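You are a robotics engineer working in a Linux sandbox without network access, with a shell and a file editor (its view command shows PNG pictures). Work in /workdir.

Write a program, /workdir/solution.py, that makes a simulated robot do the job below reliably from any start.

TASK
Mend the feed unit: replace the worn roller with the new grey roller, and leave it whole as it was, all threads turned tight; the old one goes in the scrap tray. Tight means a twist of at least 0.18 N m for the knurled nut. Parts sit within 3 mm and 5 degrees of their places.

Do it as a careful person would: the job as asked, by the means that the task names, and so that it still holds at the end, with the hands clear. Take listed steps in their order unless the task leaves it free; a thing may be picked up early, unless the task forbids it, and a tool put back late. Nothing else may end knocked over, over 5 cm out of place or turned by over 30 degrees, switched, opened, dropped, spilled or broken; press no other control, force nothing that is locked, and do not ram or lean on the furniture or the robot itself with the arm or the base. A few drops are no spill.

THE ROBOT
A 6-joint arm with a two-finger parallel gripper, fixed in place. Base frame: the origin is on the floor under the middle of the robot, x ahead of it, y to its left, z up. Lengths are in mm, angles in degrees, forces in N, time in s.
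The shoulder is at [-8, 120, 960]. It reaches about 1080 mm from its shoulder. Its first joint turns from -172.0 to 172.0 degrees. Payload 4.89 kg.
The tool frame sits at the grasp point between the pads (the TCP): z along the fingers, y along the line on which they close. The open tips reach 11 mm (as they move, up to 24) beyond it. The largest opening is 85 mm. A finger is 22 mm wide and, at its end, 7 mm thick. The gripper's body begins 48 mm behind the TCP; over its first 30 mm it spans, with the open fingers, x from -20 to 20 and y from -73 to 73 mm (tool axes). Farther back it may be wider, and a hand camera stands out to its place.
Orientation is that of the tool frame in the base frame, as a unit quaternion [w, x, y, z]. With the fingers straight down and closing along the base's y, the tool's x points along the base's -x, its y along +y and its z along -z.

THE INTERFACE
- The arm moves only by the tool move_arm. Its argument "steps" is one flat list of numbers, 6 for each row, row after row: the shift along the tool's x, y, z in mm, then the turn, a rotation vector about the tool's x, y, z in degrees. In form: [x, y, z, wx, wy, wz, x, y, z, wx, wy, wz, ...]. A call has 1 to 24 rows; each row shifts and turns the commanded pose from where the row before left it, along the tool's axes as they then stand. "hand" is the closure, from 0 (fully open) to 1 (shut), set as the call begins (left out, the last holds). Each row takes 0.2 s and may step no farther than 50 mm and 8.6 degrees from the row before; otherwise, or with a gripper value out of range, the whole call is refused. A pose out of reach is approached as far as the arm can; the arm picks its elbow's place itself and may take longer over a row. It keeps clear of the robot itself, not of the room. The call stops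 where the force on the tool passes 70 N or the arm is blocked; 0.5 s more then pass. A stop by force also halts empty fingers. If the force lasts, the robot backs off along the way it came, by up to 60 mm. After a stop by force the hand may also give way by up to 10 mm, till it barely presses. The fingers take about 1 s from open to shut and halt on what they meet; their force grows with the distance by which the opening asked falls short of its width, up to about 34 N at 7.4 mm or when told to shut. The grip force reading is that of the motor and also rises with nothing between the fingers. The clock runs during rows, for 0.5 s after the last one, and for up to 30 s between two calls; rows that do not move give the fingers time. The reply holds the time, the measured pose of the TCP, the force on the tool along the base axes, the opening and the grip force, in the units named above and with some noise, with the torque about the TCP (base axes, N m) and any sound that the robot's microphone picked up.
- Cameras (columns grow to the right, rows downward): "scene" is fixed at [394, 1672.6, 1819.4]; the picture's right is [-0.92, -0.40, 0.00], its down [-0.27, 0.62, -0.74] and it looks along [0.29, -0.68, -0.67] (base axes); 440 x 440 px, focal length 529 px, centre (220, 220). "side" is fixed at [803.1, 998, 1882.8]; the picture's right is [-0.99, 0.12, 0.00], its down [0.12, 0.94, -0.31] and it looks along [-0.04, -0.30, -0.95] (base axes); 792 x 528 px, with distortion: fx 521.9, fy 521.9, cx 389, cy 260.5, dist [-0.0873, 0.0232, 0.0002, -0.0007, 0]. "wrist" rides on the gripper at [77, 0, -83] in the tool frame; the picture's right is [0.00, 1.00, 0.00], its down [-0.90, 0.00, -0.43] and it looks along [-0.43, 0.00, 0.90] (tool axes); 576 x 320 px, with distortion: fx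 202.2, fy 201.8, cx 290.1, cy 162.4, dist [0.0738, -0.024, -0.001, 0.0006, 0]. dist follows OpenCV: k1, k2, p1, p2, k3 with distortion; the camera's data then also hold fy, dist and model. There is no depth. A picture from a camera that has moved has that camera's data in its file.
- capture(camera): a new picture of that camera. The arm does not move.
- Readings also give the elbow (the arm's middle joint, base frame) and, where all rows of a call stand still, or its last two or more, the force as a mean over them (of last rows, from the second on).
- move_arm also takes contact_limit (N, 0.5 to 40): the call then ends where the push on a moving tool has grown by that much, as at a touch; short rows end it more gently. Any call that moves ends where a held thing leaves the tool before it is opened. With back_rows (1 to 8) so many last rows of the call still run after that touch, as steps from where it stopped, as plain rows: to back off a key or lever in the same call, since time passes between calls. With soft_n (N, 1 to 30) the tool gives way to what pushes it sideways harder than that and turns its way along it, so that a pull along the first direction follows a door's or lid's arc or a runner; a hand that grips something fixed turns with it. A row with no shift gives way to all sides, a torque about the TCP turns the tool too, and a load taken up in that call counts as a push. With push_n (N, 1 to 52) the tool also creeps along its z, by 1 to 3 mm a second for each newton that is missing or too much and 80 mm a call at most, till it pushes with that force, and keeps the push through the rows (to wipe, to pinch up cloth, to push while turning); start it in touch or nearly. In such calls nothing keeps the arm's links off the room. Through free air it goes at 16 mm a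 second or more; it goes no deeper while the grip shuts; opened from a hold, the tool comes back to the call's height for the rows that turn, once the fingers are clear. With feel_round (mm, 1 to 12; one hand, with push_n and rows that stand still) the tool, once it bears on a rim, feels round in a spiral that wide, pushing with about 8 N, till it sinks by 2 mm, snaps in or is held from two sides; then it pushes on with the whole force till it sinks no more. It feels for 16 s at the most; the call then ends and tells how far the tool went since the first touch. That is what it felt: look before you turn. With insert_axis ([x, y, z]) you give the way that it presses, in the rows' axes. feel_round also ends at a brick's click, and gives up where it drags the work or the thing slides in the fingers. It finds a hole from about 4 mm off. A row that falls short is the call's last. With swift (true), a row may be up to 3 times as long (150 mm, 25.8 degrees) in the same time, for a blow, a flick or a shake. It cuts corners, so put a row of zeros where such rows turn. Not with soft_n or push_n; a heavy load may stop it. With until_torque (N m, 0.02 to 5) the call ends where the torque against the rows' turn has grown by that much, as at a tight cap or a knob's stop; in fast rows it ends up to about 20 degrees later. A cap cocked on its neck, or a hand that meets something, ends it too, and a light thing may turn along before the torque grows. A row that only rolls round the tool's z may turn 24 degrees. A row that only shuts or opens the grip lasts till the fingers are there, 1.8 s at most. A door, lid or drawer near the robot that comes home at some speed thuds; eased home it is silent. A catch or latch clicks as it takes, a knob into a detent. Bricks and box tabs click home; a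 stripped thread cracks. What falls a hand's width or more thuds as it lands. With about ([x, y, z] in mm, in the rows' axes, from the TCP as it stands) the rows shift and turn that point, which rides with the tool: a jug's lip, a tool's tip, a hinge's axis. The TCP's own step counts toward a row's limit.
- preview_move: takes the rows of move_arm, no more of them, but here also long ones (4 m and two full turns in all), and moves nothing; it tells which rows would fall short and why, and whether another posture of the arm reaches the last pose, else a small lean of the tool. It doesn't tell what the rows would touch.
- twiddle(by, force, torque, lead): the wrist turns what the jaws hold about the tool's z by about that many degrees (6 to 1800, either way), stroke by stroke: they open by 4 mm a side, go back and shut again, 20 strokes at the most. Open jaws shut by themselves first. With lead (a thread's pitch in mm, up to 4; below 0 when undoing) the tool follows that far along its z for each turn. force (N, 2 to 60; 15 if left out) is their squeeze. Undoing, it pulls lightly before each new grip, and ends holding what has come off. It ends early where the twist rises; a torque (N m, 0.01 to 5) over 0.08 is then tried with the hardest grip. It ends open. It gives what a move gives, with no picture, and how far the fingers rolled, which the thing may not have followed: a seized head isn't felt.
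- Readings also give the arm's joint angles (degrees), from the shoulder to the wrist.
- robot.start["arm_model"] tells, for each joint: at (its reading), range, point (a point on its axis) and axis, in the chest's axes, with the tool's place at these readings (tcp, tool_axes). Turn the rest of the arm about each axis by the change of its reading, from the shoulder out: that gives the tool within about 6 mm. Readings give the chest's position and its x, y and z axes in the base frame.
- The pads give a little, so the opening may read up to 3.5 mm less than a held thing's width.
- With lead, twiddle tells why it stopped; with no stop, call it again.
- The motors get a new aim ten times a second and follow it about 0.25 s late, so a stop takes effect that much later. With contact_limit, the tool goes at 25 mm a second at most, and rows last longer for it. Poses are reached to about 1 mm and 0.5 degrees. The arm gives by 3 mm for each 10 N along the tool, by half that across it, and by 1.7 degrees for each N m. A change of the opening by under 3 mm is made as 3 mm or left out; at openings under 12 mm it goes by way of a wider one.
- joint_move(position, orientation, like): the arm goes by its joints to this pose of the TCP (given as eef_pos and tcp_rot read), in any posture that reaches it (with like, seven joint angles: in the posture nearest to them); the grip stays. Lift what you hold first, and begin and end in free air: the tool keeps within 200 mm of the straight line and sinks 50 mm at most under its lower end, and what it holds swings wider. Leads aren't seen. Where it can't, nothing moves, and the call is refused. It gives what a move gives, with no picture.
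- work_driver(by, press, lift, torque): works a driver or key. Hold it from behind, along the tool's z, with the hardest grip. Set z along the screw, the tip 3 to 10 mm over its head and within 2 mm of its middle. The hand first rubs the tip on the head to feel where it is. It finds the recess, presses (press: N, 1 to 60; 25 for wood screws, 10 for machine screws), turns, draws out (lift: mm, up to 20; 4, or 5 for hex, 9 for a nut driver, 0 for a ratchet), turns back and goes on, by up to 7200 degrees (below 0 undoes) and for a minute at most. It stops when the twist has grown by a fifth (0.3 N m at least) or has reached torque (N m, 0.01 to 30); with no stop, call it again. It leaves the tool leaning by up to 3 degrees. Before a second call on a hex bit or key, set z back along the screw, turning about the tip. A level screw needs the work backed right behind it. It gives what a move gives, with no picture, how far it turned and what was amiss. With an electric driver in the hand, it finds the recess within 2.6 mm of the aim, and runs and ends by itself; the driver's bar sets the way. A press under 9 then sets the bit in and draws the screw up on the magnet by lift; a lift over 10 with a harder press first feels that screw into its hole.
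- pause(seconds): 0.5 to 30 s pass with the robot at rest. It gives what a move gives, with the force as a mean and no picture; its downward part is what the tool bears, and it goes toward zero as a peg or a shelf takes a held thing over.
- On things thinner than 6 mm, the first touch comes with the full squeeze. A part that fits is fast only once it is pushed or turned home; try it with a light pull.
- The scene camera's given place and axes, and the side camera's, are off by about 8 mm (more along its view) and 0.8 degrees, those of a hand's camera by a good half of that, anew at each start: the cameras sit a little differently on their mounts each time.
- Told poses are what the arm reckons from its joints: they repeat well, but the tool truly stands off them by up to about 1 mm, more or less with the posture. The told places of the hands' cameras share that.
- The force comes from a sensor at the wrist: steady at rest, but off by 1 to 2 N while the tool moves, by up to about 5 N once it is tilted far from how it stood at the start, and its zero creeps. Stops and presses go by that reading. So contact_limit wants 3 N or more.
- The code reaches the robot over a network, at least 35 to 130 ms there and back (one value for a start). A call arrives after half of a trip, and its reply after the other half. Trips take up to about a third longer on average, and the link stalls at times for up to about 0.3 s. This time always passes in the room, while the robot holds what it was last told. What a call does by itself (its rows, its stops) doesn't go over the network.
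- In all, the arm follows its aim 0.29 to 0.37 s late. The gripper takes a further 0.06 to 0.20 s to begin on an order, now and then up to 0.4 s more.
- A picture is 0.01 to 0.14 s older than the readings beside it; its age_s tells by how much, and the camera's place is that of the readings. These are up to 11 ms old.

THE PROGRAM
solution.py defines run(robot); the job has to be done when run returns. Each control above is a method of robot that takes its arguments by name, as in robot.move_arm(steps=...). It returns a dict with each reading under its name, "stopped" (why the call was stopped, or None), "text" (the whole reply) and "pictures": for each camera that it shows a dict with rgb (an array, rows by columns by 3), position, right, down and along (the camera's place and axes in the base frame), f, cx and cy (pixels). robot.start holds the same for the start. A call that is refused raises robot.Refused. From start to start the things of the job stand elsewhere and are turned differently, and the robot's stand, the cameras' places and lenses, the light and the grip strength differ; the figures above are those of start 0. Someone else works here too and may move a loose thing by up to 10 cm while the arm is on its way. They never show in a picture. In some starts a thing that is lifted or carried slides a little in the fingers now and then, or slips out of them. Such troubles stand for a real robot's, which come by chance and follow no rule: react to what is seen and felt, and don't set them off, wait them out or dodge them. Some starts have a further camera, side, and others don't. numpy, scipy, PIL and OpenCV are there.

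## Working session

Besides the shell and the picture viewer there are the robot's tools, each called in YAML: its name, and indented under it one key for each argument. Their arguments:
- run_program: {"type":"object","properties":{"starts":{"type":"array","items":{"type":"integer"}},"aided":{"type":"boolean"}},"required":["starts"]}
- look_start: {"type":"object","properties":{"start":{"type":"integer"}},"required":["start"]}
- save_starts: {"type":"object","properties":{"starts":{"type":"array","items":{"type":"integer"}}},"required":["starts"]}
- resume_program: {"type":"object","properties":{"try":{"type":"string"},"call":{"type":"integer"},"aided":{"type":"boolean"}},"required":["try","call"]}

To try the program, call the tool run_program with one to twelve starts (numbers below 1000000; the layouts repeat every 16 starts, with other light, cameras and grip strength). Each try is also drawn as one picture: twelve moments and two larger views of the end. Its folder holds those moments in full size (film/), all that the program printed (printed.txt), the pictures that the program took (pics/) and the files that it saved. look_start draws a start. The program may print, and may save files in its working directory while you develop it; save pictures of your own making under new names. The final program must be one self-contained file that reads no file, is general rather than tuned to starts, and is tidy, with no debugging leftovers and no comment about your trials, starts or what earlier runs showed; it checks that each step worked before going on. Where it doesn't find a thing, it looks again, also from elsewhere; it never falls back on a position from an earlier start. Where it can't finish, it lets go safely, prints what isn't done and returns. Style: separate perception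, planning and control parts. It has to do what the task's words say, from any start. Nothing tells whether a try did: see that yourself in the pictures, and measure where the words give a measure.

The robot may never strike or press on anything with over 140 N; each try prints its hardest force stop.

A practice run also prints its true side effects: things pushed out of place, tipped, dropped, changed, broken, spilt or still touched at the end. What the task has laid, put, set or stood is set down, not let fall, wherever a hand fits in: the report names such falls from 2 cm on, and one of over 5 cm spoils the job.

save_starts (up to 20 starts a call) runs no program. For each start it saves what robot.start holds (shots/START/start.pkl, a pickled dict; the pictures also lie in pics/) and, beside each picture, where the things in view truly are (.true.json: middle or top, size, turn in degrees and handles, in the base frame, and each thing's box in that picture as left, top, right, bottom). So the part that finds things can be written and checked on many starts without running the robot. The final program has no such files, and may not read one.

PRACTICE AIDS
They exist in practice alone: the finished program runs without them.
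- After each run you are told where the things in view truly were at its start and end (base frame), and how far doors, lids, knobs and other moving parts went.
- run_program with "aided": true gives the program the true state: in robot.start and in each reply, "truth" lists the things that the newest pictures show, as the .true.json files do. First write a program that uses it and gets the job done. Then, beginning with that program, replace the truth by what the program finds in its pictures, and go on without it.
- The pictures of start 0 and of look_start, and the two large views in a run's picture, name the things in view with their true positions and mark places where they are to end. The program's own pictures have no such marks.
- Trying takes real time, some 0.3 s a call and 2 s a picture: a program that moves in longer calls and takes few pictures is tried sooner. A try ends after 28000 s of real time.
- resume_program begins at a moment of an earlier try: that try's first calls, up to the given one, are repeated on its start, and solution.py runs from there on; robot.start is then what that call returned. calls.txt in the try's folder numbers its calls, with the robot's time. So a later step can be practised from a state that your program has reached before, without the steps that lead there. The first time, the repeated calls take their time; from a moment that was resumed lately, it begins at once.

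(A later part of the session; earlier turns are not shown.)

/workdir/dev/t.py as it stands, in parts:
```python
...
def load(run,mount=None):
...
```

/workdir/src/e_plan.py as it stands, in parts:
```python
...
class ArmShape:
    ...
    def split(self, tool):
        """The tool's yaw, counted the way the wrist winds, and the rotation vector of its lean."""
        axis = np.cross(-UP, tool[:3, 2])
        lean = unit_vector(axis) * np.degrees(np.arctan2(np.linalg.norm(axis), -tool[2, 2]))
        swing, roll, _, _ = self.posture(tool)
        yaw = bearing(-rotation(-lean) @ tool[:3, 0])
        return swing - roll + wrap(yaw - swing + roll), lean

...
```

run_program:
  starts: [136,137,138,139,140,141,142,143,144,145,146,147]

```text
start 136: the program ran to its end; ended at 854 s after 510 calls; force stops 0; side effects: none; picture: runs/029_start136/film.png
truly, at the start (base frame, mm): feed unit middle [675.0, 608.0, 831.0], turned 31.0 degrees; drive gear middle [675.0, 608.0, 807.0], turned 31.0 degrees; grey roller middle [722.0, 508.0, 800.0], turned 136.0 degrees; bridge plate middle [675.0, 608.0, 869.0], turned 31.0 degrees; knurled nut middle [631.0, 581.0, 881.0], turned 31.0 degrees; knurled nut middle [720.0, 635.0, 881.0], turned 31.0 degrees; worn roller middle [675.0, 608.0, 832.0], turned 31.0 degrees; scrap top [815.0, 303.0, 784.0], turned -63.0 degrees; scrap tray middle [815.0, 303.0, 794.0], turned -63.0 degrees
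truly, at the end (base frame, mm): feed unit middle [675.0, 609.0, 831.0], turned 35.0 degrees; drive gear middle [675.0, 608.0, 807.0], turned 35.0 degrees; grey roller middle [675.0, 609.0, 832.0], turned 80.0 degrees; bridge plate middle [675.0, 609.0, 869.0], turned 35.0 degrees; knurled nut middle [632.0, 579.0, 881.0], turned -88.0 degrees; knurled nut middle [718.0, 638.0, 881.0], turned 131.0 degrees; worn roller middle [815.0, 305.0, 804.0], turned 32.0 degrees; scrap top [815.0, 303.0, 784.0], turned -63.0 degrees; scrap tray middle [815.0, 303.0, 794.0], turned -63.0 degrees; speed dial middle [957.0, 429.0, 834.0], turned to -45.0 degrees (shut -45.0, open 45.0); skiver switch middle [923.0, 466.0, 831.0], turned to 9.0 degrees (shut 9.0, open -9.0); bench brush middle [1055.0, 244.0, 798.0], turned -45.0 degrees; chestnut leather offcut middle [848.0, 566.0, 781.0], turned -95.0 degrees; burnishing wheel middle [1123.0, 405.0, 875.0], turned to 0.0 degrees (shut 0.0, open 360.0); burnisher switch middle [1128.0, 279.0, 817.0], turned to 9.0 degrees (shut 9.0, open -9.0); hand wheel middle [1004.0, 622.0, 846.0], turned to 0.0 degrees (shut 0.0, open 360.0)
truly, parts that move: foot lift lever turns from 0 (shut) to 60 (open) degrees: -0 at the start, -0 to -0 on the way, -0 at the end; brown leather turns from 0 (shut) to 80 (open) degrees: 0.6 at the start, 0.6 to 0.6 on the way, 0.6 at the end; thickness dial turns from -60 (shut) to 120 (open) degrees: 0 at the start, 0 to 0 on the way, 0 at the end; presser foot slides from 0 (shut) to 8 (open) mm: 0.4 at the start, 0.4 to 0.4 on the way, 0.4 at the end; small knurled knob turns from -180 (shut) to 180 (open) degrees: 0 at the start, 0 to 0 on the way, 0 at the end; spindle feed knob turns from -180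 (shut) to 180 (open) degrees: 0 at the start, 0 to 0 on the way, 0 at the end; brown leather turns from 0 (shut) to 80 (open) degrees: 0.6 at the start, 0.6 to 0.6 on the way, 0.6 at the end; brown leather turns from 0 (shut) to 80 (open) degrees: -0.5 at the start, -0.5 to -0.5 on the way, -0.5 at the end
Trying again: it slipped out of the fingers
Done: the grey roller is in, both nuts are tight and the worn roller is in the tray.

start 137: the program ran to its end; ended at 796 s after 467 calls; force stops 0; side effects: none; picture: runs/029_start137/film.png
truly, at the start (base frame, mm): feed unit middle [702.0, 474.0, 831.0], turned -115.0 degrees; drive gear middle [702.0, 474.0, 807.0], turned -115.0 degrees; grey roller middle [753.0, 381.0, 800.0], turned 131.0 degrees; brass bush middle [702.0, 474.0, 858.0], turned -115.0 degrees; bridge plate middle [702.0, 474.0, 869.0], turned -115.0 degrees; knurled nut middle [724.0, 521.0, 881.0], turned -115.0 degrees; knurled nut middle [680.0, 427.0, 881.0], turned -115.0 degrees; worn roller middle [702.0, 474.0, 832.0], turned -115.0 degrees; scrap top [822.0, 244.0, 784.0], turned -71.0 degrees; feed unit leaflet middle [342.0, 684.0, 913.0], turned -46.0 degrees
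truly, at the end (base frame, mm): feed unit middle [702.0, 474.0, 831.0], turned -116.0 degrees; drive gear middle [702.0, 474.0, 807.0], turned -116.0 degrees; grey roller middle [702.0, 474.0, 832.0], turned 85.0 degrees; brass bush middle [702.0, 474.0, 858.0], turned -125.0 degrees; bridge plate middle [703.0, 474.0, 869.0], turned -115.0 degrees; knurled nut middle [725.0, 521.0, 881.0], turned 25.0 degrees; knurled nut middle [680.0, 427.0, 881.0], turned 24.0 degrees; worn roller middle [821.0, 244.0, 804.0], turned -130.0 degrees; scrap top [822.0, 244.0, 784.0], turned -71.0 degrees; scrap tray middle [822.0, 244.0, 794.0], turned -71.0 degrees; skiver switch middle [958.0, 360.0, 831.0], turned to 9.0 degrees (shut 9.0, open -9.0); speed dial middle [993.0, 322.0, 834.0], turned to -45.0 degrees (shut -45.0, open 45.0); chestnut leather offcut middle [884.0, 460.0, 781.0], turned -95.0 degrees; burnishing wheel middle [1158.0, 299.0, 875.0], turned to 0.0 degrees (shut 0.0, open 360.0); bench brush middle [1090.0, 138.0, 798.0], turned -45.0 degrees; spindle feed knob middle [857.0, 567.0, 808.0], turned to 0.0 degrees (shut -180.0, open 180.0)
truly, parts that move: foot lift lever turns from 0 (shut) to 60 (open) degrees: -0 at the start, -0 to -0 on the way, -0 at the end; thickness dial turns from -60 (shut) to 120 (open) degrees: 0 at the start, 0 to 0 on the way, 0 at the end; brown leather turns from 0 (shut) to 80 (open) degrees: 0.6 at the start, 0.6 to 0.6 on the way, 0.6 at the end; presser foot slides from 0 (shut) to 8 (open) mm: 0.4 at the start, 0.4 to 0.4 on the way, 0.4 at the end; small knurled knob turns from -180 (shut) to 180 (open) degrees: 0 at the start, 0 to 0 on the way, 0 at the end; brown leather turns from 0 (shut) to 80 (open) degrees: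 -0.5 at the start, -0.5 to -0.5 on the way, -0.5 at the end; wide knurled knob turns from -180 (shut) to 180 (open) degrees: 0 at the start, 0 to 0 on the way, 0 at the end; brown leather turns from 0 (shut) to 80 (open) degrees: 0.6 at the start, -0 to 0.6 on the way, 0.6 at the end
Done: the grey roller is in, both nuts are tight and the worn roller is in the tray.

start 138: the program ran to its end; ended at 794 s after 475 calls; force stops 0; side effects: none; picture: runs/029_start138/film.png
truly, at the start (base frame, mm): feed unit middle [635.0, 582.0, 831.0], turned -26.0 degrees; drive gear middle [635.0, 582.0, 807.0], turned -26.0 degrees; grey roller middle [769.0, 475.0, 800.0], turned 119.0 degrees; bridge plate middle [635.0, 582.0, 869.0], turned -26.0 degrees; knurled nut middle [589.0, 605.0, 881.0], turned -26.0 degrees; knurled nut middle [682.0, 559.0, 881.0], turned -26.0 degrees; worn roller middle [635.0, 582.0, 832.0], turned -26.0 degrees; scrap top [803.0, 333.0, 784.0], turned -55.0 degrees; feed unit leaflet middle [320.0, 793.0, 913.0], turned -44.0 degrees
truly, at the end (base frame, mm): feed unit middle [635.0, 583.0, 831.0], turned -27.0 degrees; drive gear middle [635.0, 583.0, 807.0], turned -27.0 degrees; grey roller middle [636.0, 584.0, 832.0], turned -178.0 degrees; brass bush middle [636.0, 583.0, 858.0], turned -34.0 degrees; bridge plate middle [636.0, 583.0, 869.0], turned -28.0 degrees; knurled nut middle [589.0, 607.0, 881.0], turned -129.0 degrees; knurled nut middle [682.0, 559.0, 881.0], turned 92.0 degrees; worn roller middle [805.0, 332.0, 804.0], turned -146.0 degrees; scrap top [803.0, 333.0, 784.0], turned -55.0 degrees; scrap tray middle [803.0, 333.0, 794.0], turned -55.0 degrees; skiver switch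 middle [993.0, 466.0, 831.0], turned to 9.0 degrees (shut 9.0, open -9.0); speed dial middle [1028.0, 429.0, 834.0], turned to -45.0 degrees (shut -45.0, open 45.0); chestnut leather offcut middle [919.0, 566.0, 781.0], turned -95.0 degrees; spindle feed knob middle [893.0, 674.0, 808.0], turned to 0.0 degrees (shut -180.0, open 180.0); bench brush middle [1126.0, 244.0, 798.0], turned -45.0 degrees; burnishing wheel middle [1193.0, 405.0, 875.0], turned to 0.0 degrees (shut 0.0, open 360.0)
truly, parts that move: foot lift lever turns from 0 (shut) to 60 (open) degrees: -0 at the start, -0 to -0 on the way, -0 at the end; brown leather turns from 0 (shut) to 80 (open) degrees: 0.6 at the start, 0.6 to 0.6 on the way, 0.6 at the end; thickness dial turns from -60 (shut) to 120 (open) degrees: 0 at the start, 0 to 0 on the way, 0 at the end; small knurled knob turns from -180 (shut) to 180 (open) degrees: 0 at the start, 0 to 0 on the way, 0 at the end; presser foot slides from 0 (shut) to 8 (open) mm: 0.4 at the start, 0.4 to 0.4 on the way, 0.4 at the end; brown leather turns from 0 (shut) to 80 (open) degrees: -0.5 at the start, -0.5 to -0.5 on the way, -0.5 at the end; brown leather turns from 0 (shut) to 80 (open) degrees: 0.6 at the start, -0 to 0.6 on the way, 0.6 at the end; wide knurled knob turns from -180 (shut) to 180 (open) degrees: 0 at the start, 0 to 0 on the way, 0 at the end
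Done: the grey roller is in, both nuts are tight and the worn roller is in the tray.

start 139: the program ran to its end; ended at 845 s after 487 calls; force stops 0; side effects: none; picture: runs/029_start139/film.png
truly, at the start (base frame, mm): feed unit middle [678.0, 588.0, 831.0], turned -85.0 degrees; drive gear middle [678.0, 588.0, 807.0], turned -85.0 degrees; grey roller middle [835.0, 507.0, 800.0], turned 161.0 degrees; brass bush middle [678.0, 588.0, 858.0], turned -85.0 degrees; bridge plate middle [678.0, 588.0, 869.0], turned -85.0 degrees; knurled nut middle [674.0, 640.0, 881.0], turned -85.0 degrees; knurled nut middle [682.0, 536.0, 881.0], turned -85.0 degrees; worn roller middle [678.0, 588.0, 832.0], turned -85.0 degrees; scrap top [872.0, 360.0, 784.0], turned -36.0 degrees
truly, at the end (base frame, mm): feed unit middle [671.0, 589.0, 831.0], turned -86.0 degrees; drive gear middle [671.0, 589.0, 807.0], turned -86.0 degrees; grey roller middle [671.0, 589.0, 832.0], turned -151.0 degrees; brass bush middle [670.0, 589.0, 858.0], turned -25.0 degrees; bridge plate middle [671.0, 589.0, 869.0], turned -86.0 degrees; knurled nut middle [667.0, 641.0, 881.0], turned 162.0 degrees; knurled nut middle [674.0, 537.0, 881.0], turned 82.0 degrees; worn roller middle [875.0, 360.0, 804.0], turned -129.0 degrees; scrap top [873.0, 360.0, 784.0], turned -36.0 degrees; scrap tray middle [873.0, 360.0, 794.0], turned -36.0 degrees; skiver switch middle [1028.0, 502.0, 831.0], turned to 9.0 degrees (shut 9.0, open -9.0); speed dial middle [1063.0, 464.0, 834.0], turned to -45.0 degrees (shut -45.0, open 45.0); chestnut leather offcut middle [954.0, 601.0, 781.0], turned -95.0 degrees; bench brush middle [1161.0, 280.0, 798.0], turned -45.0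 degrees; burnishing wheel middle [1228.0, 441.0, 875.0], turned to 0.0 degrees (shut 0.0, open 360.0); spindle feed knob middle [928.0, 709.0, 808.0], turned to 0.0 degrees (shut -180.0, open 180.0)
truly, parts that move: foot lift lever turns from 0 (shut) to 60 (open) degrees: -0 at the start, -0 to -0 on the way, -0 at the end; wide knurled knob turns from -180 (shut) to 180 (open) degrees: 0 at the start, 0 to 0 on the way, 0 at the end; spindle feed knob turns from -180 (shut) to 180 (open) degrees: 0 at the start, 0 to 0 on the way, 0 at the end; small knurled knob turns from -180 (shut) to 180 (open) degrees: 0 at the start, 0 to 0 on the way, 0 at the end; brown leather turns from 0 (shut) to 80 (open) degrees: 0.6 at the start, -0 to 0.6 on the way, 0.6 at the end; roller tilt knob turns from -180 (shut) to 180 (open) degrees: 0 at the start, 0 to 0 on the way, 0 at the end; skiver switch turns from 9 (shut) to -9 (open) degrees: 9 at the start, 9 to 9 on the way, 9 at the end; speed dial turns from -45 (shut) to 45 (open) degrees: -45 at the start, -45 to -45 on the way, -45 at the end
Done: the grey roller is in, both nuts are tight and the worn roller is in the tray.

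start 140: the program ran to its end; ended at 784 s after 464 calls; force stops 0; side effects: none; picture: runs/029_start140/film.png
truly, at the start (base frame, mm): feed unit middle [616.0, 624.0, 831.0], turned -39.0 degrees; drive gear middle [616.0, 624.0, 807.0], turned -39.0 degrees; grey roller middle [692.0, 497.0, 800.0], turned 138.0 degrees; bridge plate middle [616.0, 624.0, 869.0], turned -39.0 degrees; knurled nut middle [575.0, 657.0, 881.0], turned -39.0 degrees; knurled nut middle [656.0, 592.0, 881.0], turned -39.0 degrees; worn roller middle [616.0, 624.0, 832.0], turned -39.0 degrees; scrap top [831.0, 320.0, 784.0], turned -25.0 degrees; feed unit leaflet middle [309.0, 827.0, 913.0], turned -40.0 degrees
truly, at the end (base frame, mm): feed unit middle [616.0, 624.0, 831.0], turned -39.0 degrees; drive gear middle [616.0, 624.0, 807.0], turned -39.0 degrees; grey roller middle [616.0, 624.0, 832.0], turned -172.0 degrees; bridge plate middle [616.0, 624.0, 869.0], turned -39.0 degrees; knurled nut middle [575.0, 657.0, 881.0], turned -146.0 degrees; knurled nut middle [656.0, 591.0, 881.0], turned 110.0 degrees; worn roller middle [831.0, 320.0, 804.0], turned -89.0 degrees; scrap top [831.0, 320.0, 784.0], turned -25.0 degrees; scrap tray middle [831.0, 320.0, 794.0], turned -25.0 degrees; speed dial middle [993.0, 464.0, 834.0], turned to -45.0 degrees (shut -45.0, open 45.0); skiver switch middle [958.0, 501.0, 831.0], turned to 9.0 degrees (shut 9.0, open -9.0); bench brush middle [1090.0, 280.0, 798.0], turned -45.0 degrees; chestnut leather offcut middle [884.0, 601.0, 781.0], turned -95.0 degrees; burnishing wheel middle [1158.0, 440.0, 875.0], turned to 0.0 degrees (shut 0.0, open 360.0); burnisher switch middle [1163.0, 314.0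, 817.0], turned to 9.0 degrees (shut 9.0, open -9.0); hand wheel middle [1039.0, 658.0, 846.0], turned to 0.0 degrees (shut 0.0, open 360.0)
truly, parts that move: foot lift lever turns from 0 (shut) to 60 (open) degrees: -0 at the start, -0 to -0 on the way, -0 at the end; brown leather turns from 0 (shut) to 80 (open) degrees: 0.6 at the start, 0.6 to 0.6 on the way, 0.6 at the end; thickness dial turns from -60 (shut) to 120 (open) degrees: 0 at the start, 0 to 0 on the way, 0 at the end; small knurled knob turns from -180 (shut) to 180 (open) degrees: 0 at the start, 0 to 0 on the way, 0 at the end; presser foot slides from 0 (shut) to 8 (open) mm: 0.4 at the start, 0.4 to 0.4 on the way, 0.4 at the end; brown leather turns from 0 (shut) to 80 (open) degrees: -0.5 at the start, -0.5 to -0.5 on the way, -0.5 at the end; brown leather turns from 0 (shut) to 80 (open) degrees: 0.6 at the start, -0 to 0.6 on the way, 0.6 at the end; wide knurled knob turns from -180 (shut) to 180 (open) degrees: 0 at the start, 0 to 0 on the way, 0 at the end
Done: the grey roller is in, both nuts are tight and the worn roller is in the tray.

start 141: the program ran to its end; ended at 837 s after 497 calls; force stops 0; side effects: none; picture: runs/029_start141/film.png
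truly, at the start (base frame, mm): feed unit middle [633.0, 651.0, 831.0], turned -2.0 degrees; drive gear middle [633.0, 651.0, 807.0], turned -2.0 degrees; grey roller middle [704.0, 507.0, 800.0], turned 158.0 degrees; brass bush middle [633.0, 651.0, 858.0], turned -2.0 degrees; bridge plate middle [633.0, 651.0, 869.0], turned -2.0 degrees; knurled nut middle [581.0, 653.0, 881.0], turned -2.0 degrees; knurled nut middle [685.0, 649.0, 881.0], turned -2.0 degrees; worn roller middle [633.0, 651.0, 832.0], turned -2.0 degrees; scrap top [758.0, 357.0, 784.0], turned -70.0 degrees; scrap tray middle [758.0, 357.0, 794.0], turned -70.0 degrees
truly, at the end (base frame, mm): feed unit middle [631.0, 652.0, 831.0], turned -1.0 degrees; drive gear middle [631.0, 652.0, 807.0], turned -1.0 degrees; grey roller middle [632.0, 652.0, 832.0], turned -134.0 degrees; bridge plate middle [632.0, 652.0, 869.0], turned 0.0 degrees; knurled nut middle [579.0, 652.0, 881.0], turned -141.0 degrees; knurled nut middle [683.0, 651.0, 881.0], turned 99.0 degrees; worn roller middle [759.0, 356.0, 804.0], turned -137.0 degrees; scrap top [758.0, 357.0, 784.0], turned -70.0 degrees; scrap tray middle [758.0, 357.0, 794.0], turned -70.0 degrees; skiver switch middle [887.0, 501.0, 831.0], turned to 9.0 degrees (shut 9.0, open -9.0); speed dial middle [922.0, 464.0, 834.0], turned to -45.0 degrees (shut -45.0, open 45.0); chestnut leather offcut middle [813.0, 601.0, 781.0], turned -95.0 degrees; bench brush middle [1020.0, 280.0, 798.0], turned -45.0 degrees; burnishing wheel middle [1087.0, 440.0, 875.0], turned to 0.0 degrees (shut 0.0, open 360.0); burnisher switch middle [1092.0, 314.0, 817.0], turned to 9.0 degrees (shut 9.0, open -9.0); hand wheel middle [969.0, 658.0, 846.0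], turned to 0.0 degrees (shut 0.0, open 360.0)
truly, parts that move: foot lift lever turns from 0 (shut) to 60 (open) degrees: -0 at the start, -0 to -0 on the way, -0 at the end; brown leather turns from 0 (shut) to 80 (open) degrees: 0.6 at the start, -0 to 0.6 on the way, 0.6 at the end; thickness dial turns from -60 (shut) to 120 (open) degrees: 0 at the start, 0 to 0 on the way, 0 at the end; presser foot slides from 0 (shut) to 8 (open) mm: 0.4 at the start, 0.4 to 0.4 on the way, 0.4 at the end; small knurled knob turns from -180 (shut) to 180 (open) degrees: 0 at the start, 0 to 0 on the way, 0 at the end; spindle feed knob turns from -180 (shut) to 180 (open) degrees: 0 at the start, 0 to 0 on the way, 0 at the end; wide knurled knob turns from -180 (shut) to 180 (open) degrees: 0 at the start, 0 to 0 on the way, 0 at the end; brown leather turns from 0 (shut) to 80 (open) degrees: 0.6 at the start, 0.6 to 0.6 on the way, 0.6 at the end
Done: the grey roller is in, both nuts are tight and the worn roller is in the tray.

start 142: the program ran to its end; ended at 774 s after 465 calls; force stops 0; side effects: none; picture: runs/029_start142/film.png
truly, at the start (base frame, mm): feed unit middle [648.0, 502.0, 831.0], turned -57.0 degrees; drive gear middle [648.0, 502.0, 807.0], turned -57.0 degrees; grey roller middle [737.0, 564.0, 800.0], turned 153.0 degrees; brass bush middle [648.0, 502.0, 858.0], turned -57.0 degrees; bridge plate middle [648.0, 502.0, 869.0], turned -57.0 degrees; knurled nut middle [619.0, 545.0, 881.0], turned -57.0 degrees; knurled nut middle [676.0, 458.0, 881.0], turned -57.0 degrees; worn roller middle [648.0, 502.0, 832.0], turned -57.0 degrees; scrap top [810.0, 430.0, 784.0], turned -39.0 degrees
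truly, at the end (base frame, mm): feed unit middle [648.0, 502.0, 831.0], turned -57.0 degrees; drive gear middle [648.0, 502.0, 807.0], turned -57.0 degrees; grey roller middle [648.0, 502.0, 832.0], turned -153.0 degrees; brass bush middle [648.0, 502.0, 858.0], turned -3.0 degrees; bridge plate middle [648.0, 502.0, 869.0], turned -57.0 degrees; knurled nut middle [619.0, 545.0, 881.0], turned 131.0 degrees; knurled nut middle [676.0, 458.0, 881.0], turned 82.0 degrees; worn roller middle [811.0, 429.0, 804.0], turned -102.0 degrees; scrap top [810.0, 430.0, 784.0], turned -39.0 degrees; scrap tray middle [810.0, 430.0, 794.0], turned -39.0 degrees; skiver switch middle [958.0, 572.0, 831.0], turned to 9.0 degrees (shut 9.0, open -9.0); speed dial middle [993.0, 535.0, 834.0], turned to -45.0 degrees (shut -45.0, open 45.0); chestnut leather offcut middle [884.0, 672.0, 781.0], turned -95.0 degrees; bench brush middle [1090.0, 350.0, 798.0], turned -45.0 degrees; burnishing wheel middle [1158.0, 511.0, 875.0], turned to 0.0 degrees (shut 0.0, open 360.0); burnisher switch middle [1163.0, 385.0, 817.0], turned to 9.0 degrees (shut 9.0, open -9.0)
truly, parts that move: skiver switch turns from 9 (shut) to -9 (open) degrees: 9 at the start, 9 to 9 on the way, 9 at the end; speed dial turns from -45 (shut) to 45 (open) degrees: -45 at the start, -45 to -45 on the way, -45 at the end; spindle feed knob turns from -180 (shut) to 180 (open) degrees: 0 at the start, 0 to 0 on the way, 0 at the end; wide knurled knob turns from -180 (shut) to 180 (open) degrees: 0 at the start, 0 to 0 on the way, 0 at the end; small knurled knob turns from -180 (shut) to 180 (open) degrees: 0 at the start, 0 to 0 on the way, 0 at the end; brown leather turns from 0 (shut) to 80 (open) degrees: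 -0 at the start, -0 to 0.6 on the way, 0.6 at the end; brown leather turns from 0 (shut) to 80 (open) degrees: -0 at the start, -0 to -0 on the way, -0 at the end; brown leather turns from 0 (shut) to 80 (open) degrees: -0 at the start, -0 to -0 on the way, -0 at the end
Done: the grey roller is in, both nuts are tight and the worn roller is in the tray.

start 143: the program ran to its end; ended at 806 s after 493 calls; force stops 0; side effects: none; picture: runs/029_start143/film.png
truly, at the start (base frame, mm): feed unit middle [635.0, 507.0, 831.0], turned -63.0 degrees; drive gear middle [635.0, 507.0, 807.0], turned -63.0 degrees; grey roller middle [725.0, 405.0, 800.0], turned 130.0 degrees; brass bush middle [635.0, 507.0, 858.0], turned -63.0 degrees; bridge plate middle [635.0, 507.0, 869.0], turned -63.0 degrees; knurled nut middle [611.0, 553.0, 881.0], turned -63.0 degrees; knurled nut middle [658.0, 461.0, 881.0], turned -63.0 degrees; worn roller middle [635.0, 507.0, 832.0], turned -63.0 degrees; scrap top [772.0, 271.0, 784.0], turned -58.0 degrees
truly, at the end (base frame, mm): feed unit middle [634.0, 507.0, 831.0], turned -62.0 degrees; drive gear middle [634.0, 507.0, 807.0], turned -62.0 degrees; grey roller middle [634.0, 507.0, 832.0], turned 167.0 degrees; bridge plate middle [634.0, 507.0, 869.0], turned -62.0 degrees; knurled nut middle [610.0, 553.0, 881.0], turned 48.0 degrees; knurled nut middle [658.0, 461.0, 881.0], turned 71.0 degrees; worn roller middle [769.0, 271.0, 804.0], turned 12.0 degrees; scrap top [772.0, 271.0, 784.0], turned -58.0 degrees; scrap tray middle [772.0, 271.0, 794.0], turned -58.0 degrees; skiver switch middle [922.0, 395.0, 831.0], turned to 9.0 degrees (shut 9.0, open -9.0); speed dial middle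 [957.0, 358.0, 834.0], turned to -45.0 degrees (shut -45.0, open 45.0); chestnut leather offcut middle [848.0, 495.0, 781.0], turned -95.0 degrees; bench brush middle [1055.0, 174.0, 798.0], turned -45.0 degrees; burnishing wheel middle [1122.0, 334.0, 875.0], turned to 0.0 degrees (shut 0.0, open 360.0); spindle feed knob middle [822.0, 603.0, 808.0], turned to 0.0 degrees (shut -180.0, open 180.0); hand wheel middle [1004.0, 552.0, 846.0], turned to 0.0 degrees (shut 0.0, open 360.0)
truly, parts that move: foot lift lever turns from 0 (shut) to 60 (open) degrees: -0 at the start, -0 to -0 on the way, -0 at the end; thickness dial turns from -60 (shut) to 120 (open) degrees: 0 at the start, 0 to 0 on the way, 0 at the end; brown leather turns from 0 (shut) to 80 (open) degrees: 0.6 at the start, 0.6 to 0.6 on the way, 0.6 at the end; presser foot slides from 0 (shut) to 8 (open) mm: 0.4 at the start, 0.4 to 0.4 on the way, 0.4 at the end; small knurled knob turns from -180 (shut) to 180 (open) degrees: 0 at the start, 0 to 0 on the way, 0 at the end; brown leather turns from 0 (shut) to 80 (open) degrees: -0.5 at the start, -0.5 to -0.5 on the way, -0.5 at the end; brown leather turns from 0 (shut) to 80 (open) degrees: 0.6 at the start, -0 to 0.6 on the way, 0.6 at the end; wide knurled knob turns from -180 (shut) to 180 (open) degrees: 0 at the start, 0 to 0 on the way, 0 at the end
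Trying again: it slipped out of the fingers
Trying again: the brass bush is not where it was
Done: the grey roller is in, both nuts are tight and the worn roller is in the tray.

start 144: the program ran to its end; ended at 892 s after 501 calls; force stops 0; side effects: none; picture: runs/029_start144/film.png
truly, at the start (base frame, mm): feed unit middle [581.0, 523.0, 831.0], turned -49.0 degrees; drive gear middle [581.0, 523.0, 807.0], turned -49.0 degrees; grey roller middle [726.0, 470.0, 800.0], turned 150.0 degrees; brass bush middle [581.0, 523.0, 858.0], turned -49.0 degrees; bridge plate middle [581.0, 523.0, 869.0], turned -49.0 degrees; knurled nut middle [547.0, 563.0, 881.0], turned -49.0 degrees; knurled nut middle [615.0, 484.0, 881.0], turned -49.0 degrees; worn roller middle [581.0, 523.0, 832.0], turned -49.0 degrees; scrap top [837.0, 369.0, 784.0], turned -60.0 degrees; feed unit leaflet middle [359.0, 768.0, 913.0], turned -47.0 degrees
truly, at the end (base frame, mm): feed unit middle [582.0, 522.0, 831.0], turned -51.0 degrees; drive gear middle [582.0, 521.0, 807.0], turned -51.0 degrees; grey roller middle [582.0, 522.0, 832.0], turned 85.0 degrees; brass bush middle [582.0, 522.0, 858.0], turned -49.0 degrees; bridge plate middle [582.0, 522.0, 869.0], turned -50.0 degrees; knurled nut middle [549.0, 562.0, 881.0], turned -137.0 degrees; knurled nut middle [615.0, 481.0, 881.0], turned -105.0 degrees; worn roller middle [838.0, 369.0, 804.0], turned -134.0 degrees; scrap top [837.0, 369.0, 784.0], turned -60.0 degrees; scrap tray middle [837.0, 369.0, 794.0], turned -60.0 degrees; skiver switch middle [958.0, 501.0, 831.0], turned to 9.0 degrees (shut 9.0, open -9.0); speed dial middle [993.0, 464.0, 834.0], turned to -45.0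 degrees (shut -45.0, open 45.0); chestnut leather offcut middle [884.0, 601.0, 781.0], turned -95.0 degrees; bench brush middle [1090.0, 280.0, 798.0], turned -45.0 degrees; burnishing wheel middle [1158.0, 440.0, 875.0], turned to 0.0 degrees (shut 0.0, open 360.0); burnisher switch middle [1163.0, 314.0, 817.0], turned to 9.0 degrees (shut 9.0, open -9.0)
truly, parts that move: foot lift lever turns from 0 (shut) to 60 (open) degrees: -0 at the start, -0 to -0 on the way, -0 at the end; brown leather turns from 0 (shut) to 80 (open) degrees: 0.6 at the start, 0.6 to 0.6 on the way, 0.6 at the end; thickness dial turns from -60 (shut) to 120 (open) degrees: 0 at the start, 0 to 0 on the way, 0 at the end; presser foot slides from 0 (shut) to 8 (open) mm: 0.4 at the start, 0.4 to 0.4 on the way, 0.4 at the end; small knurled knob turns from -180 (shut) to 180 (open) degrees: 0 at the start, 0 to 0 on the way, 0 at the end; skiver switch turns from 9 (shut) to -9 (open) degrees: 9 at the start, 9 to 9 on the way, 9 at the end; spindle feed knob turns from -180 (shut) to 180 (open) degrees: 0 at the start, 0 to 0 on the way, 0 at the end; wide knurled knob turns from -180 (shut) to 180 (open) degrees: 0 at the start, 0 to 0 on the way, 0 at the end
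Done: the grey roller is in, both nuts are tight and the worn roller is in the tray.

start 145: the program ran to its end; ended at 801 s after 466 calls; force stops 0; side effects: none; picture: runs/029_start145/film.png
truly, at the start (base frame, mm): feed unit middle [486.0, 500.0, 831.0], turned -12.0 degrees; drive gear middle [486.0, 500.0, 807.0], turned -12.0 degrees; grey roller middle [606.0, 444.0, 800.0], turned 124.0 degrees; bridge plate middle [486.0, 500.0, 869.0], turned -12.0 degrees; knurled nut middle [435.0, 511.0, 881.0], turned -12.0 degrees; knurled nut middle [537.0, 489.0, 881.0], turned -12.0 degrees; worn roller middle [486.0, 500.0, 832.0], turned -12.0 degrees; scrap top [720.0, 290.0, 784.0], turned -35.0 degrees; feed unit leaflet middle [207.0, 816.0, 913.0], turned -45.0 degrees
truly, at the end (base frame, mm): feed unit middle [486.0, 500.0, 831.0], turned -12.0 degrees; drive gear middle [486.0, 500.0, 807.0], turned -12.0 degrees; grey roller middle [486.0, 500.0, 832.0], turned -158.0 degrees; brass bush middle [486.0, 500.0, 858.0], turned -14.0 degrees; bridge plate middle [486.0, 500.0, 869.0], turned -12.0 degrees; knurled nut middle [435.0, 511.0, 881.0], turned 167.0 degrees; knurled nut middle [537.0, 489.0, 881.0], turned 70.0 degrees; worn roller middle [721.0, 289.0, 804.0], turned -123.0 degrees; scrap top [720.0, 290.0, 784.0], turned -35.0 degrees; scrap tray middle [720.0, 290.0, 794.0], turned -35.0 degrees; speed dial middle [887.0, 429.0, 834.0], turned to -45.0 degrees (shut -45.0, open 45.0); skiver switch middle [852.0, 466.0, 831.0], turned to 9.0 degrees (shut 9.0, open -9.0); bench brush middle [984.0, 244.0, 798.0], turned -45.0 degrees; chestnut leather offcut middle [778.0, 566.0, 781.0], turned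 -95.0 degrees; burnishing wheel middle [1052.0, 405.0, 875.0], turned to 0.0 degrees (shut 0.0, open 360.0); burnisher switch middle [1057.0, 279.0, 817.0], turned to 9.0 degrees (shut 9.0, open -9.0)
truly, parts that move: foot lift lever turns from 0 (shut) to 60 (open) degrees: -0 at the start, -0 to -0 on the way, -0 at the end; brown leather turns from 0 (shut) to 80 (open) degrees: 0.6 at the start, 0.6 to 0.6 on the way, 0.6 at the end; brown leather turns from 0 (shut) to 80 (open) degrees: 0.6 at the start, 0.6 to 0.6 on the way, 0.6 at the end; thickness dial turns from -60 (shut) to 120 (open) degrees: 0 at the start, 0 to 0 on the way, 0 at the end; presser foot slides from 0 (shut) to 8 (open) mm: 0.4 at the start, 0.4 to 0.4 on the way, 0.4 at the end; small knurled knob turns from -180 (shut) to 180 (open) degrees: 0 at the start, 0 to 0 on the way, 0 at the end; brown leather turns from 0 (shut) to 80 (open) degrees: -0.5 at the start, -0.5 to -0.5 on the way, -0.5 at the end; skiver switch turns from 9 (shut) to -9 (open) degrees: 9 at the start, 9 to 9 on the way, 9 at the end
Done: the grey roller is in, both nuts are tight and the worn roller is in the tray.

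start 146: the program ran to its end; ended at 896 s after 514 calls; force stops 0; side effects: none; picture: runs/029_start146/film.png
truly, at the start (base frame, mm): feed unit middle [606.0, 581.0, 831.0], turned -48.0 degrees; drive gear middle [606.0, 581.0, 807.0], turned -48.0 degrees; grey roller middle [727.0, 600.0, 800.0], turned 108.0 degrees; bridge plate middle [606.0, 581.0, 869.0], turned -48.0 degrees; knurled nut middle [571.0, 619.0, 881.0], turned -48.0 degrees; knurled nut middle [641.0, 542.0, 881.0], turned -48.0 degrees; worn roller middle [606.0, 581.0, 832.0], turned -48.0 degrees; scrap top [833.0, 364.0, 784.0], turned -15.0 degrees
truly, at the end (base frame, mm): feed unit middle [606.0, 581.0, 831.0], turned -48.0 degrees; drive gear middle [606.0, 581.0, 807.0], turned -48.0 degrees; grey roller middle [606.0, 581.0, 832.0], turned 117.0 degrees; bridge plate middle [605.0, 581.0, 869.0], turned -48.0 degrees; knurled nut middle [571.0, 619.0, 881.0], turned 47.0 degrees; knurled nut middle [640.0, 542.0, 881.0], turned -100.0 degrees; worn roller middle [833.0, 364.0, 804.0], turned -97.0 degrees; scrap top [833.0, 364.0, 784.0], turned -15.0 degrees; scrap tray middle [833.0, 364.0, 794.0], turned -15.0 degrees; speed dial middle [993.0, 535.0, 834.0], turned to -45.0 degrees (shut -45.0, open 45.0); skiver switch middle [958.0, 572.0, 831.0], turned to 9.0 degrees (shut 9.0, open -9.0); bench brush middle [1090.0, 350.0, 798.0], turned -45.0 degrees; burnisher switch middle [1163.0, 385.0, 817.0], turned to 9.0 degrees (shut 9.0, open -9.0); chestnut leather offcut middle [884.0, 672.0, 781.0], turned -95.0 degrees; burnishing wheel middle [1158.0, 511.0, 875.0], turned to 0.0 degrees (shut 0.0, open 360.0); hand wheel middle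 [1039.0, 728.0, 846.0], turned to 0.0 degrees (shut 0.0, open 360.0)
truly, parts that move: foot lift lever turns from 0 (shut) to 60 (open) degrees: -0 at the start, -0 to -0 on the way, -0 at the end; skiver switch turns from 9 (shut) to -9 (open) degrees: 9 at the start, 9 to 9 on the way, 9 at the end; spindle feed knob turns from -180 (shut) to 180 (open) degrees: 0 at the start, 0 to 0 on the way, 0 at the end; wide knurled knob turns from -180 (shut) to 180 (open) degrees: 0 at the start, 0 to 0 on the way, 0 at the end; small knurled knob turns from -180 (shut) to 180 (open) degrees: 0 at the start, 0 to 0 on the way, 0 at the end; speed dial turns from -45 (shut) to 45 (open) degrees: -45 at the start, -45 to -45 on the way, -45 at the end; hand wheel turns from 0 (shut) to 360 (open) degrees: 0 at the start, 0 to 0 on the way, 0 at the end; brown leather turns from 0 (shut) to 80 (open) degrees: 0.6 at the start, 0.6 to 0.6 on the way, 0.6 at the end
Trying again: it slipped out of the fingers
Trying again: it slipped out of the fingers
Done: the grey roller is in, both nuts are tight and the worn roller is in the tray.

start 147: the program ran to its end; ended at 823 s after 467 calls; force stops 0; side effects: none; picture: runs/029_start147/film.png
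truly, at the start (base frame, mm): feed unit middle [573.0, 498.0, 831.0], turned -77.0 degrees; drive gear middle [573.0, 498.0, 807.0], turned -77.0 degrees; grey roller middle [686.0, 390.0, 800.0], turned 124.0 degrees; brass bush middle [573.0, 498.0, 858.0], turned -77.0 degrees; bridge plate middle [573.0, 498.0, 869.0], turned -77.0 degrees; knurled nut middle [562.0, 549.0, 881.0], turned -77.0 degrees; knurled nut middle [585.0, 448.0, 881.0], turned -77.0 degrees; worn roller middle [573.0, 498.0, 832.0], turned -77.0 degrees; scrap top [742.0, 254.0, 784.0], turned -81.0 degrees; feed unit leaflet middle [256.0, 732.0, 913.0], turned -49.0 degrees; brown leather middle [450.0, 772.0, 784.0], turned to -0.0 degrees (shut 0.0, open 80.0); tan leather pocket middle [470.0, 795.0, 784.0], turned -41.0 degrees; chestnut trial strip middle [555.0, 732.0, 781.0], turned -49.0 degrees
truly, at the end (base frame, mm): feed unit middle [574.0, 498.0, 831.0], turned -77.0 degrees; drive gear middle [574.0, 498.0, 807.0], turned -77.0 degrees; grey roller middle [574.0, 498.0, 832.0], turned 178.0 degrees; brass bush middle [573.0, 498.0, 858.0], turned -30.0 degrees; bridge plate middle [573.0, 498.0, 869.0], turned -76.0 degrees; knurled nut middle [562.0, 549.0, 881.0], turned 122.0 degrees; knurled nut middle [586.0, 448.0, 881.0], turned 78.0 degrees; worn roller middle [743.0, 254.0, 804.0], turned -27.0 degrees; scrap top [742.0, 254.0, 784.0], turned -81.0 degrees; scrap tray middle [742.0, 254.0, 794.0], turned -81.0 degrees; skiver switch middle [923.0, 395.0, 831.0], turned to 9.0 degrees (shut 9.0, open -9.0); speed dial middle [957.0, 358.0, 834.0], turned to -45.0 degrees (shut -45.0, open 45.0); chestnut leather offcut middle [848.0, 495.0, 781.0], turned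 -95.0 degrees; bench brush middle [1055.0, 174.0, 798.0], turned -45.0 degrees; spindle feed knob middle [822.0, 603.0, 808.0], turned to 0.0 degrees (shut -180.0, open 180.0); burnishing wheel middle [1123.0, 334.0, 875.0], turned to 0.0 degrees (shut 0.0, open 360.0)
truly, parts that move: brown leather turns from 0 (shut) to 80 (open) degrees: -0 at the start, -0 to 0.6 on the way, 0.6 at the end; foot lift lever turns from 0 (shut) to 60 (open) degrees: -0 at the start, -0 to -0 on the way, -0 at the end; brown leather turns from 0 (shut) to 80 (open) degrees: 0.6 at the start, 0.6 to 0.6 on the way, 0.6 at the end; thickness dial turns from -60 (shut) to 120 (open) degrees: 0 at the start, 0 to 0 on the way, 0 at the end; presser foot slides from 0 (shut) to 8 (open) mm: 0.4 at the start, 0.4 to 0.4 on the way, 0.4 at the end; small knurled knob turns from -180 (shut) to 180 (open) degrees: 0 at the start, 0 to 0 on the way, 0 at the end; brown leather turns from 0 (shut) to 80 (open) degrees: -0.5 at the start, -0.5 to -0.5 on the way, -0.5 at the end; wide knurled knob turns from -180 (shut) to 180 (open) degrees: 0 at the start, 0 to 0 on the way, 0 at the end
Done: the grey roller is in, both nuts are tight and the worn roller is in the tray.
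```

```bash
cd /workdir; python3 - <<'E'
import glob, json, numpy as np
from PIL import Image, ImageDraw
ends={136:(675,609),140:(616,624),141:(632,652),143:(634,507),146:(606,581)}
rows=[]
for s,(x,y) in ends.items():
    fs=sorted(glob.glob(f'runs/029_start{s}/pics/*_wrist.png'),key=lambda f:int(f.split('/')[-1].split('_')[0]))[-5:-2]
    row=[]
    for f in fs:
        c=json.load(open(f[:-4]+'.json'))
        d=np.array([x,y,848])-np.array(c['position'])
        z=d@c['along']; u=c['cx']+c['f']*(d@c['right'])/z; v=c['cy']+c['f']*(d@c['down'])/z
        im=Image.open(f).convert('RGB').crop((int(u-90),int(v-55),int(u+90),int(v+55))).resize((396,242),Image.LANCZOS)
        ImageDraw.Draw(im).text((4,4),str(s),fill=(255,255,0)); row.append(np.array(im))
    rows.append(np.hstack(row))
Image.fromarray(np.vstack(rows)).save('dev/v.png')
E
```

```text
(no output)
```

View /workdir/dev/v.png

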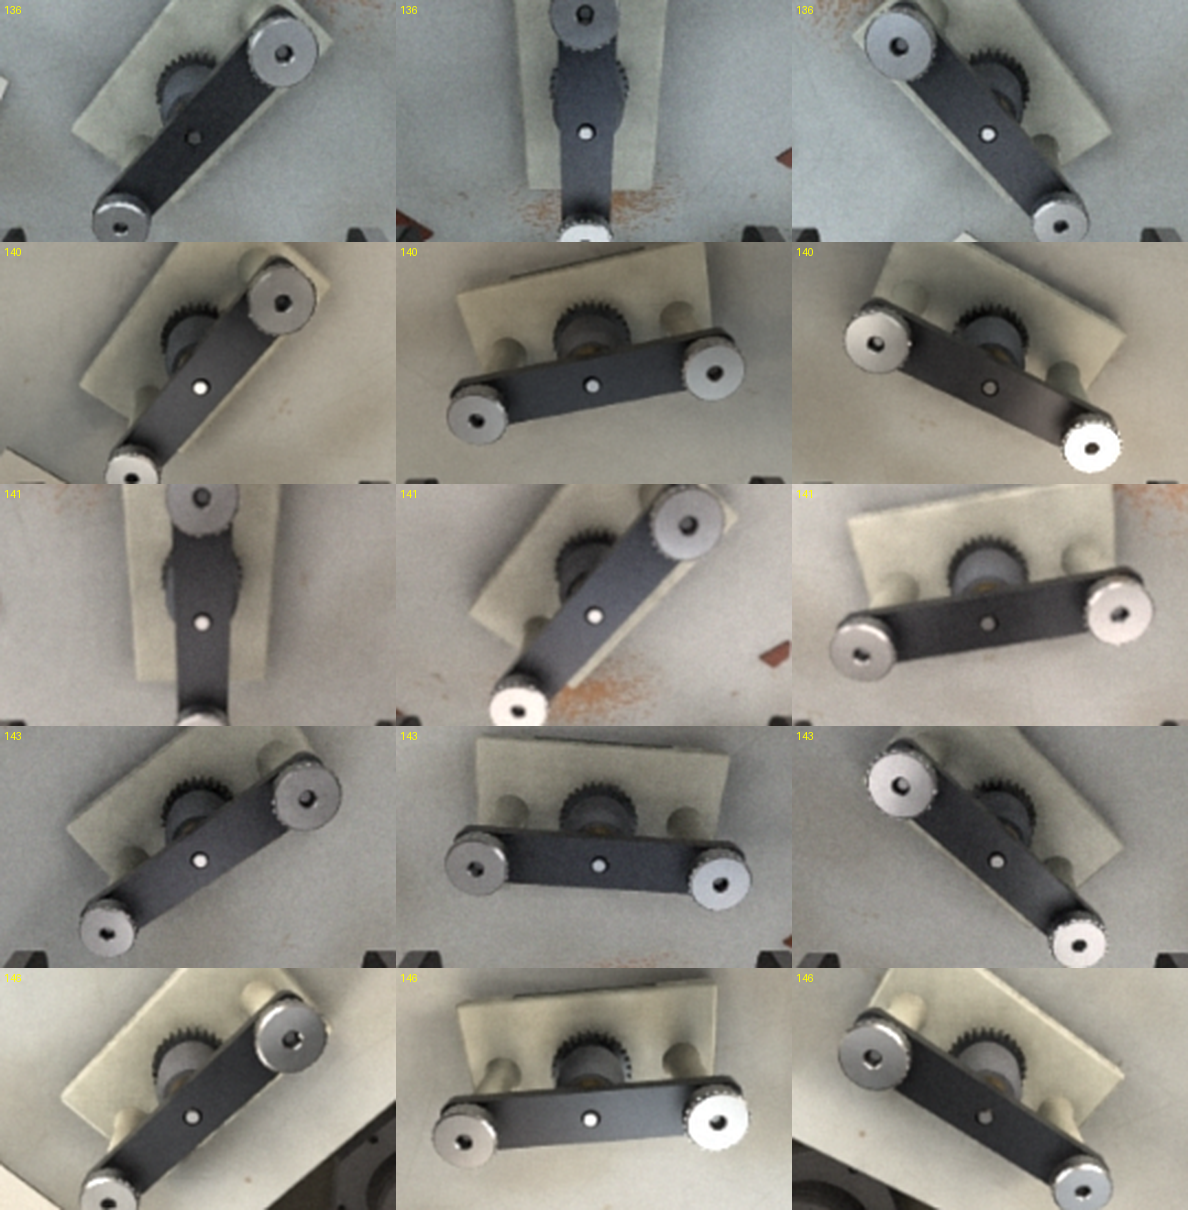

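View /workdir/runs/029_start143/film.png

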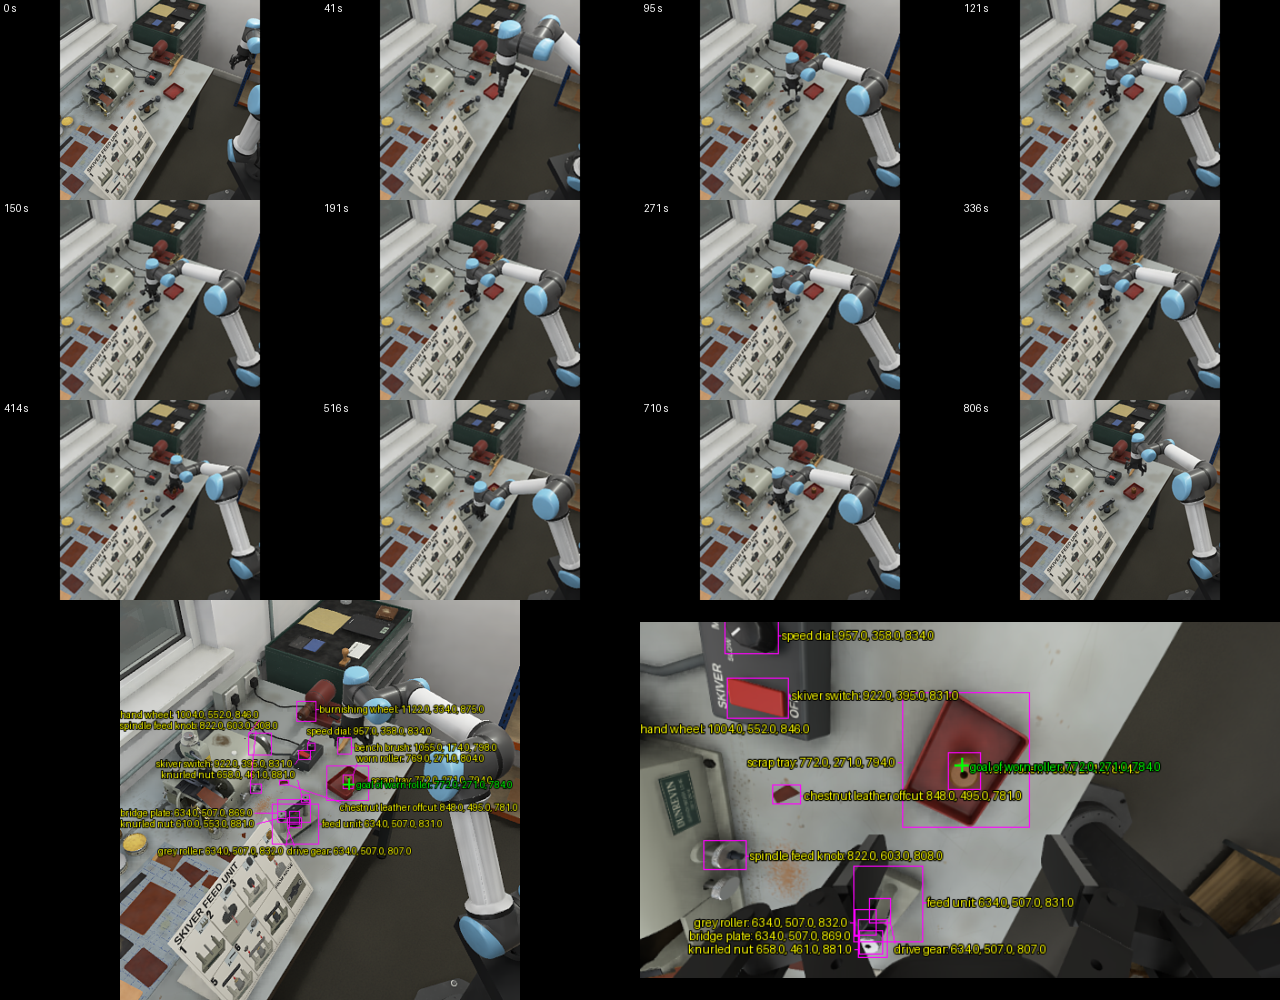

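```bash
cd /workdir; cmp solution.py runs/029_start147/solution.py && echo same; grep -cE "open\(|pickle|truth" solution.py; grep -nE "#" solution.py | grep -iE "trial|start [0-9]|earlier|run [0-9]|debug" ; cat runs/029_start*/printed.txt | sort | uniq -c
```

```text
same
0
     12 Done: the grey roller is in, both nuts are tight and the worn roller is in the tray.
      4 Trying again: it slipped out of the fingers
      1 Trying again: the brass bush is not where it was
```

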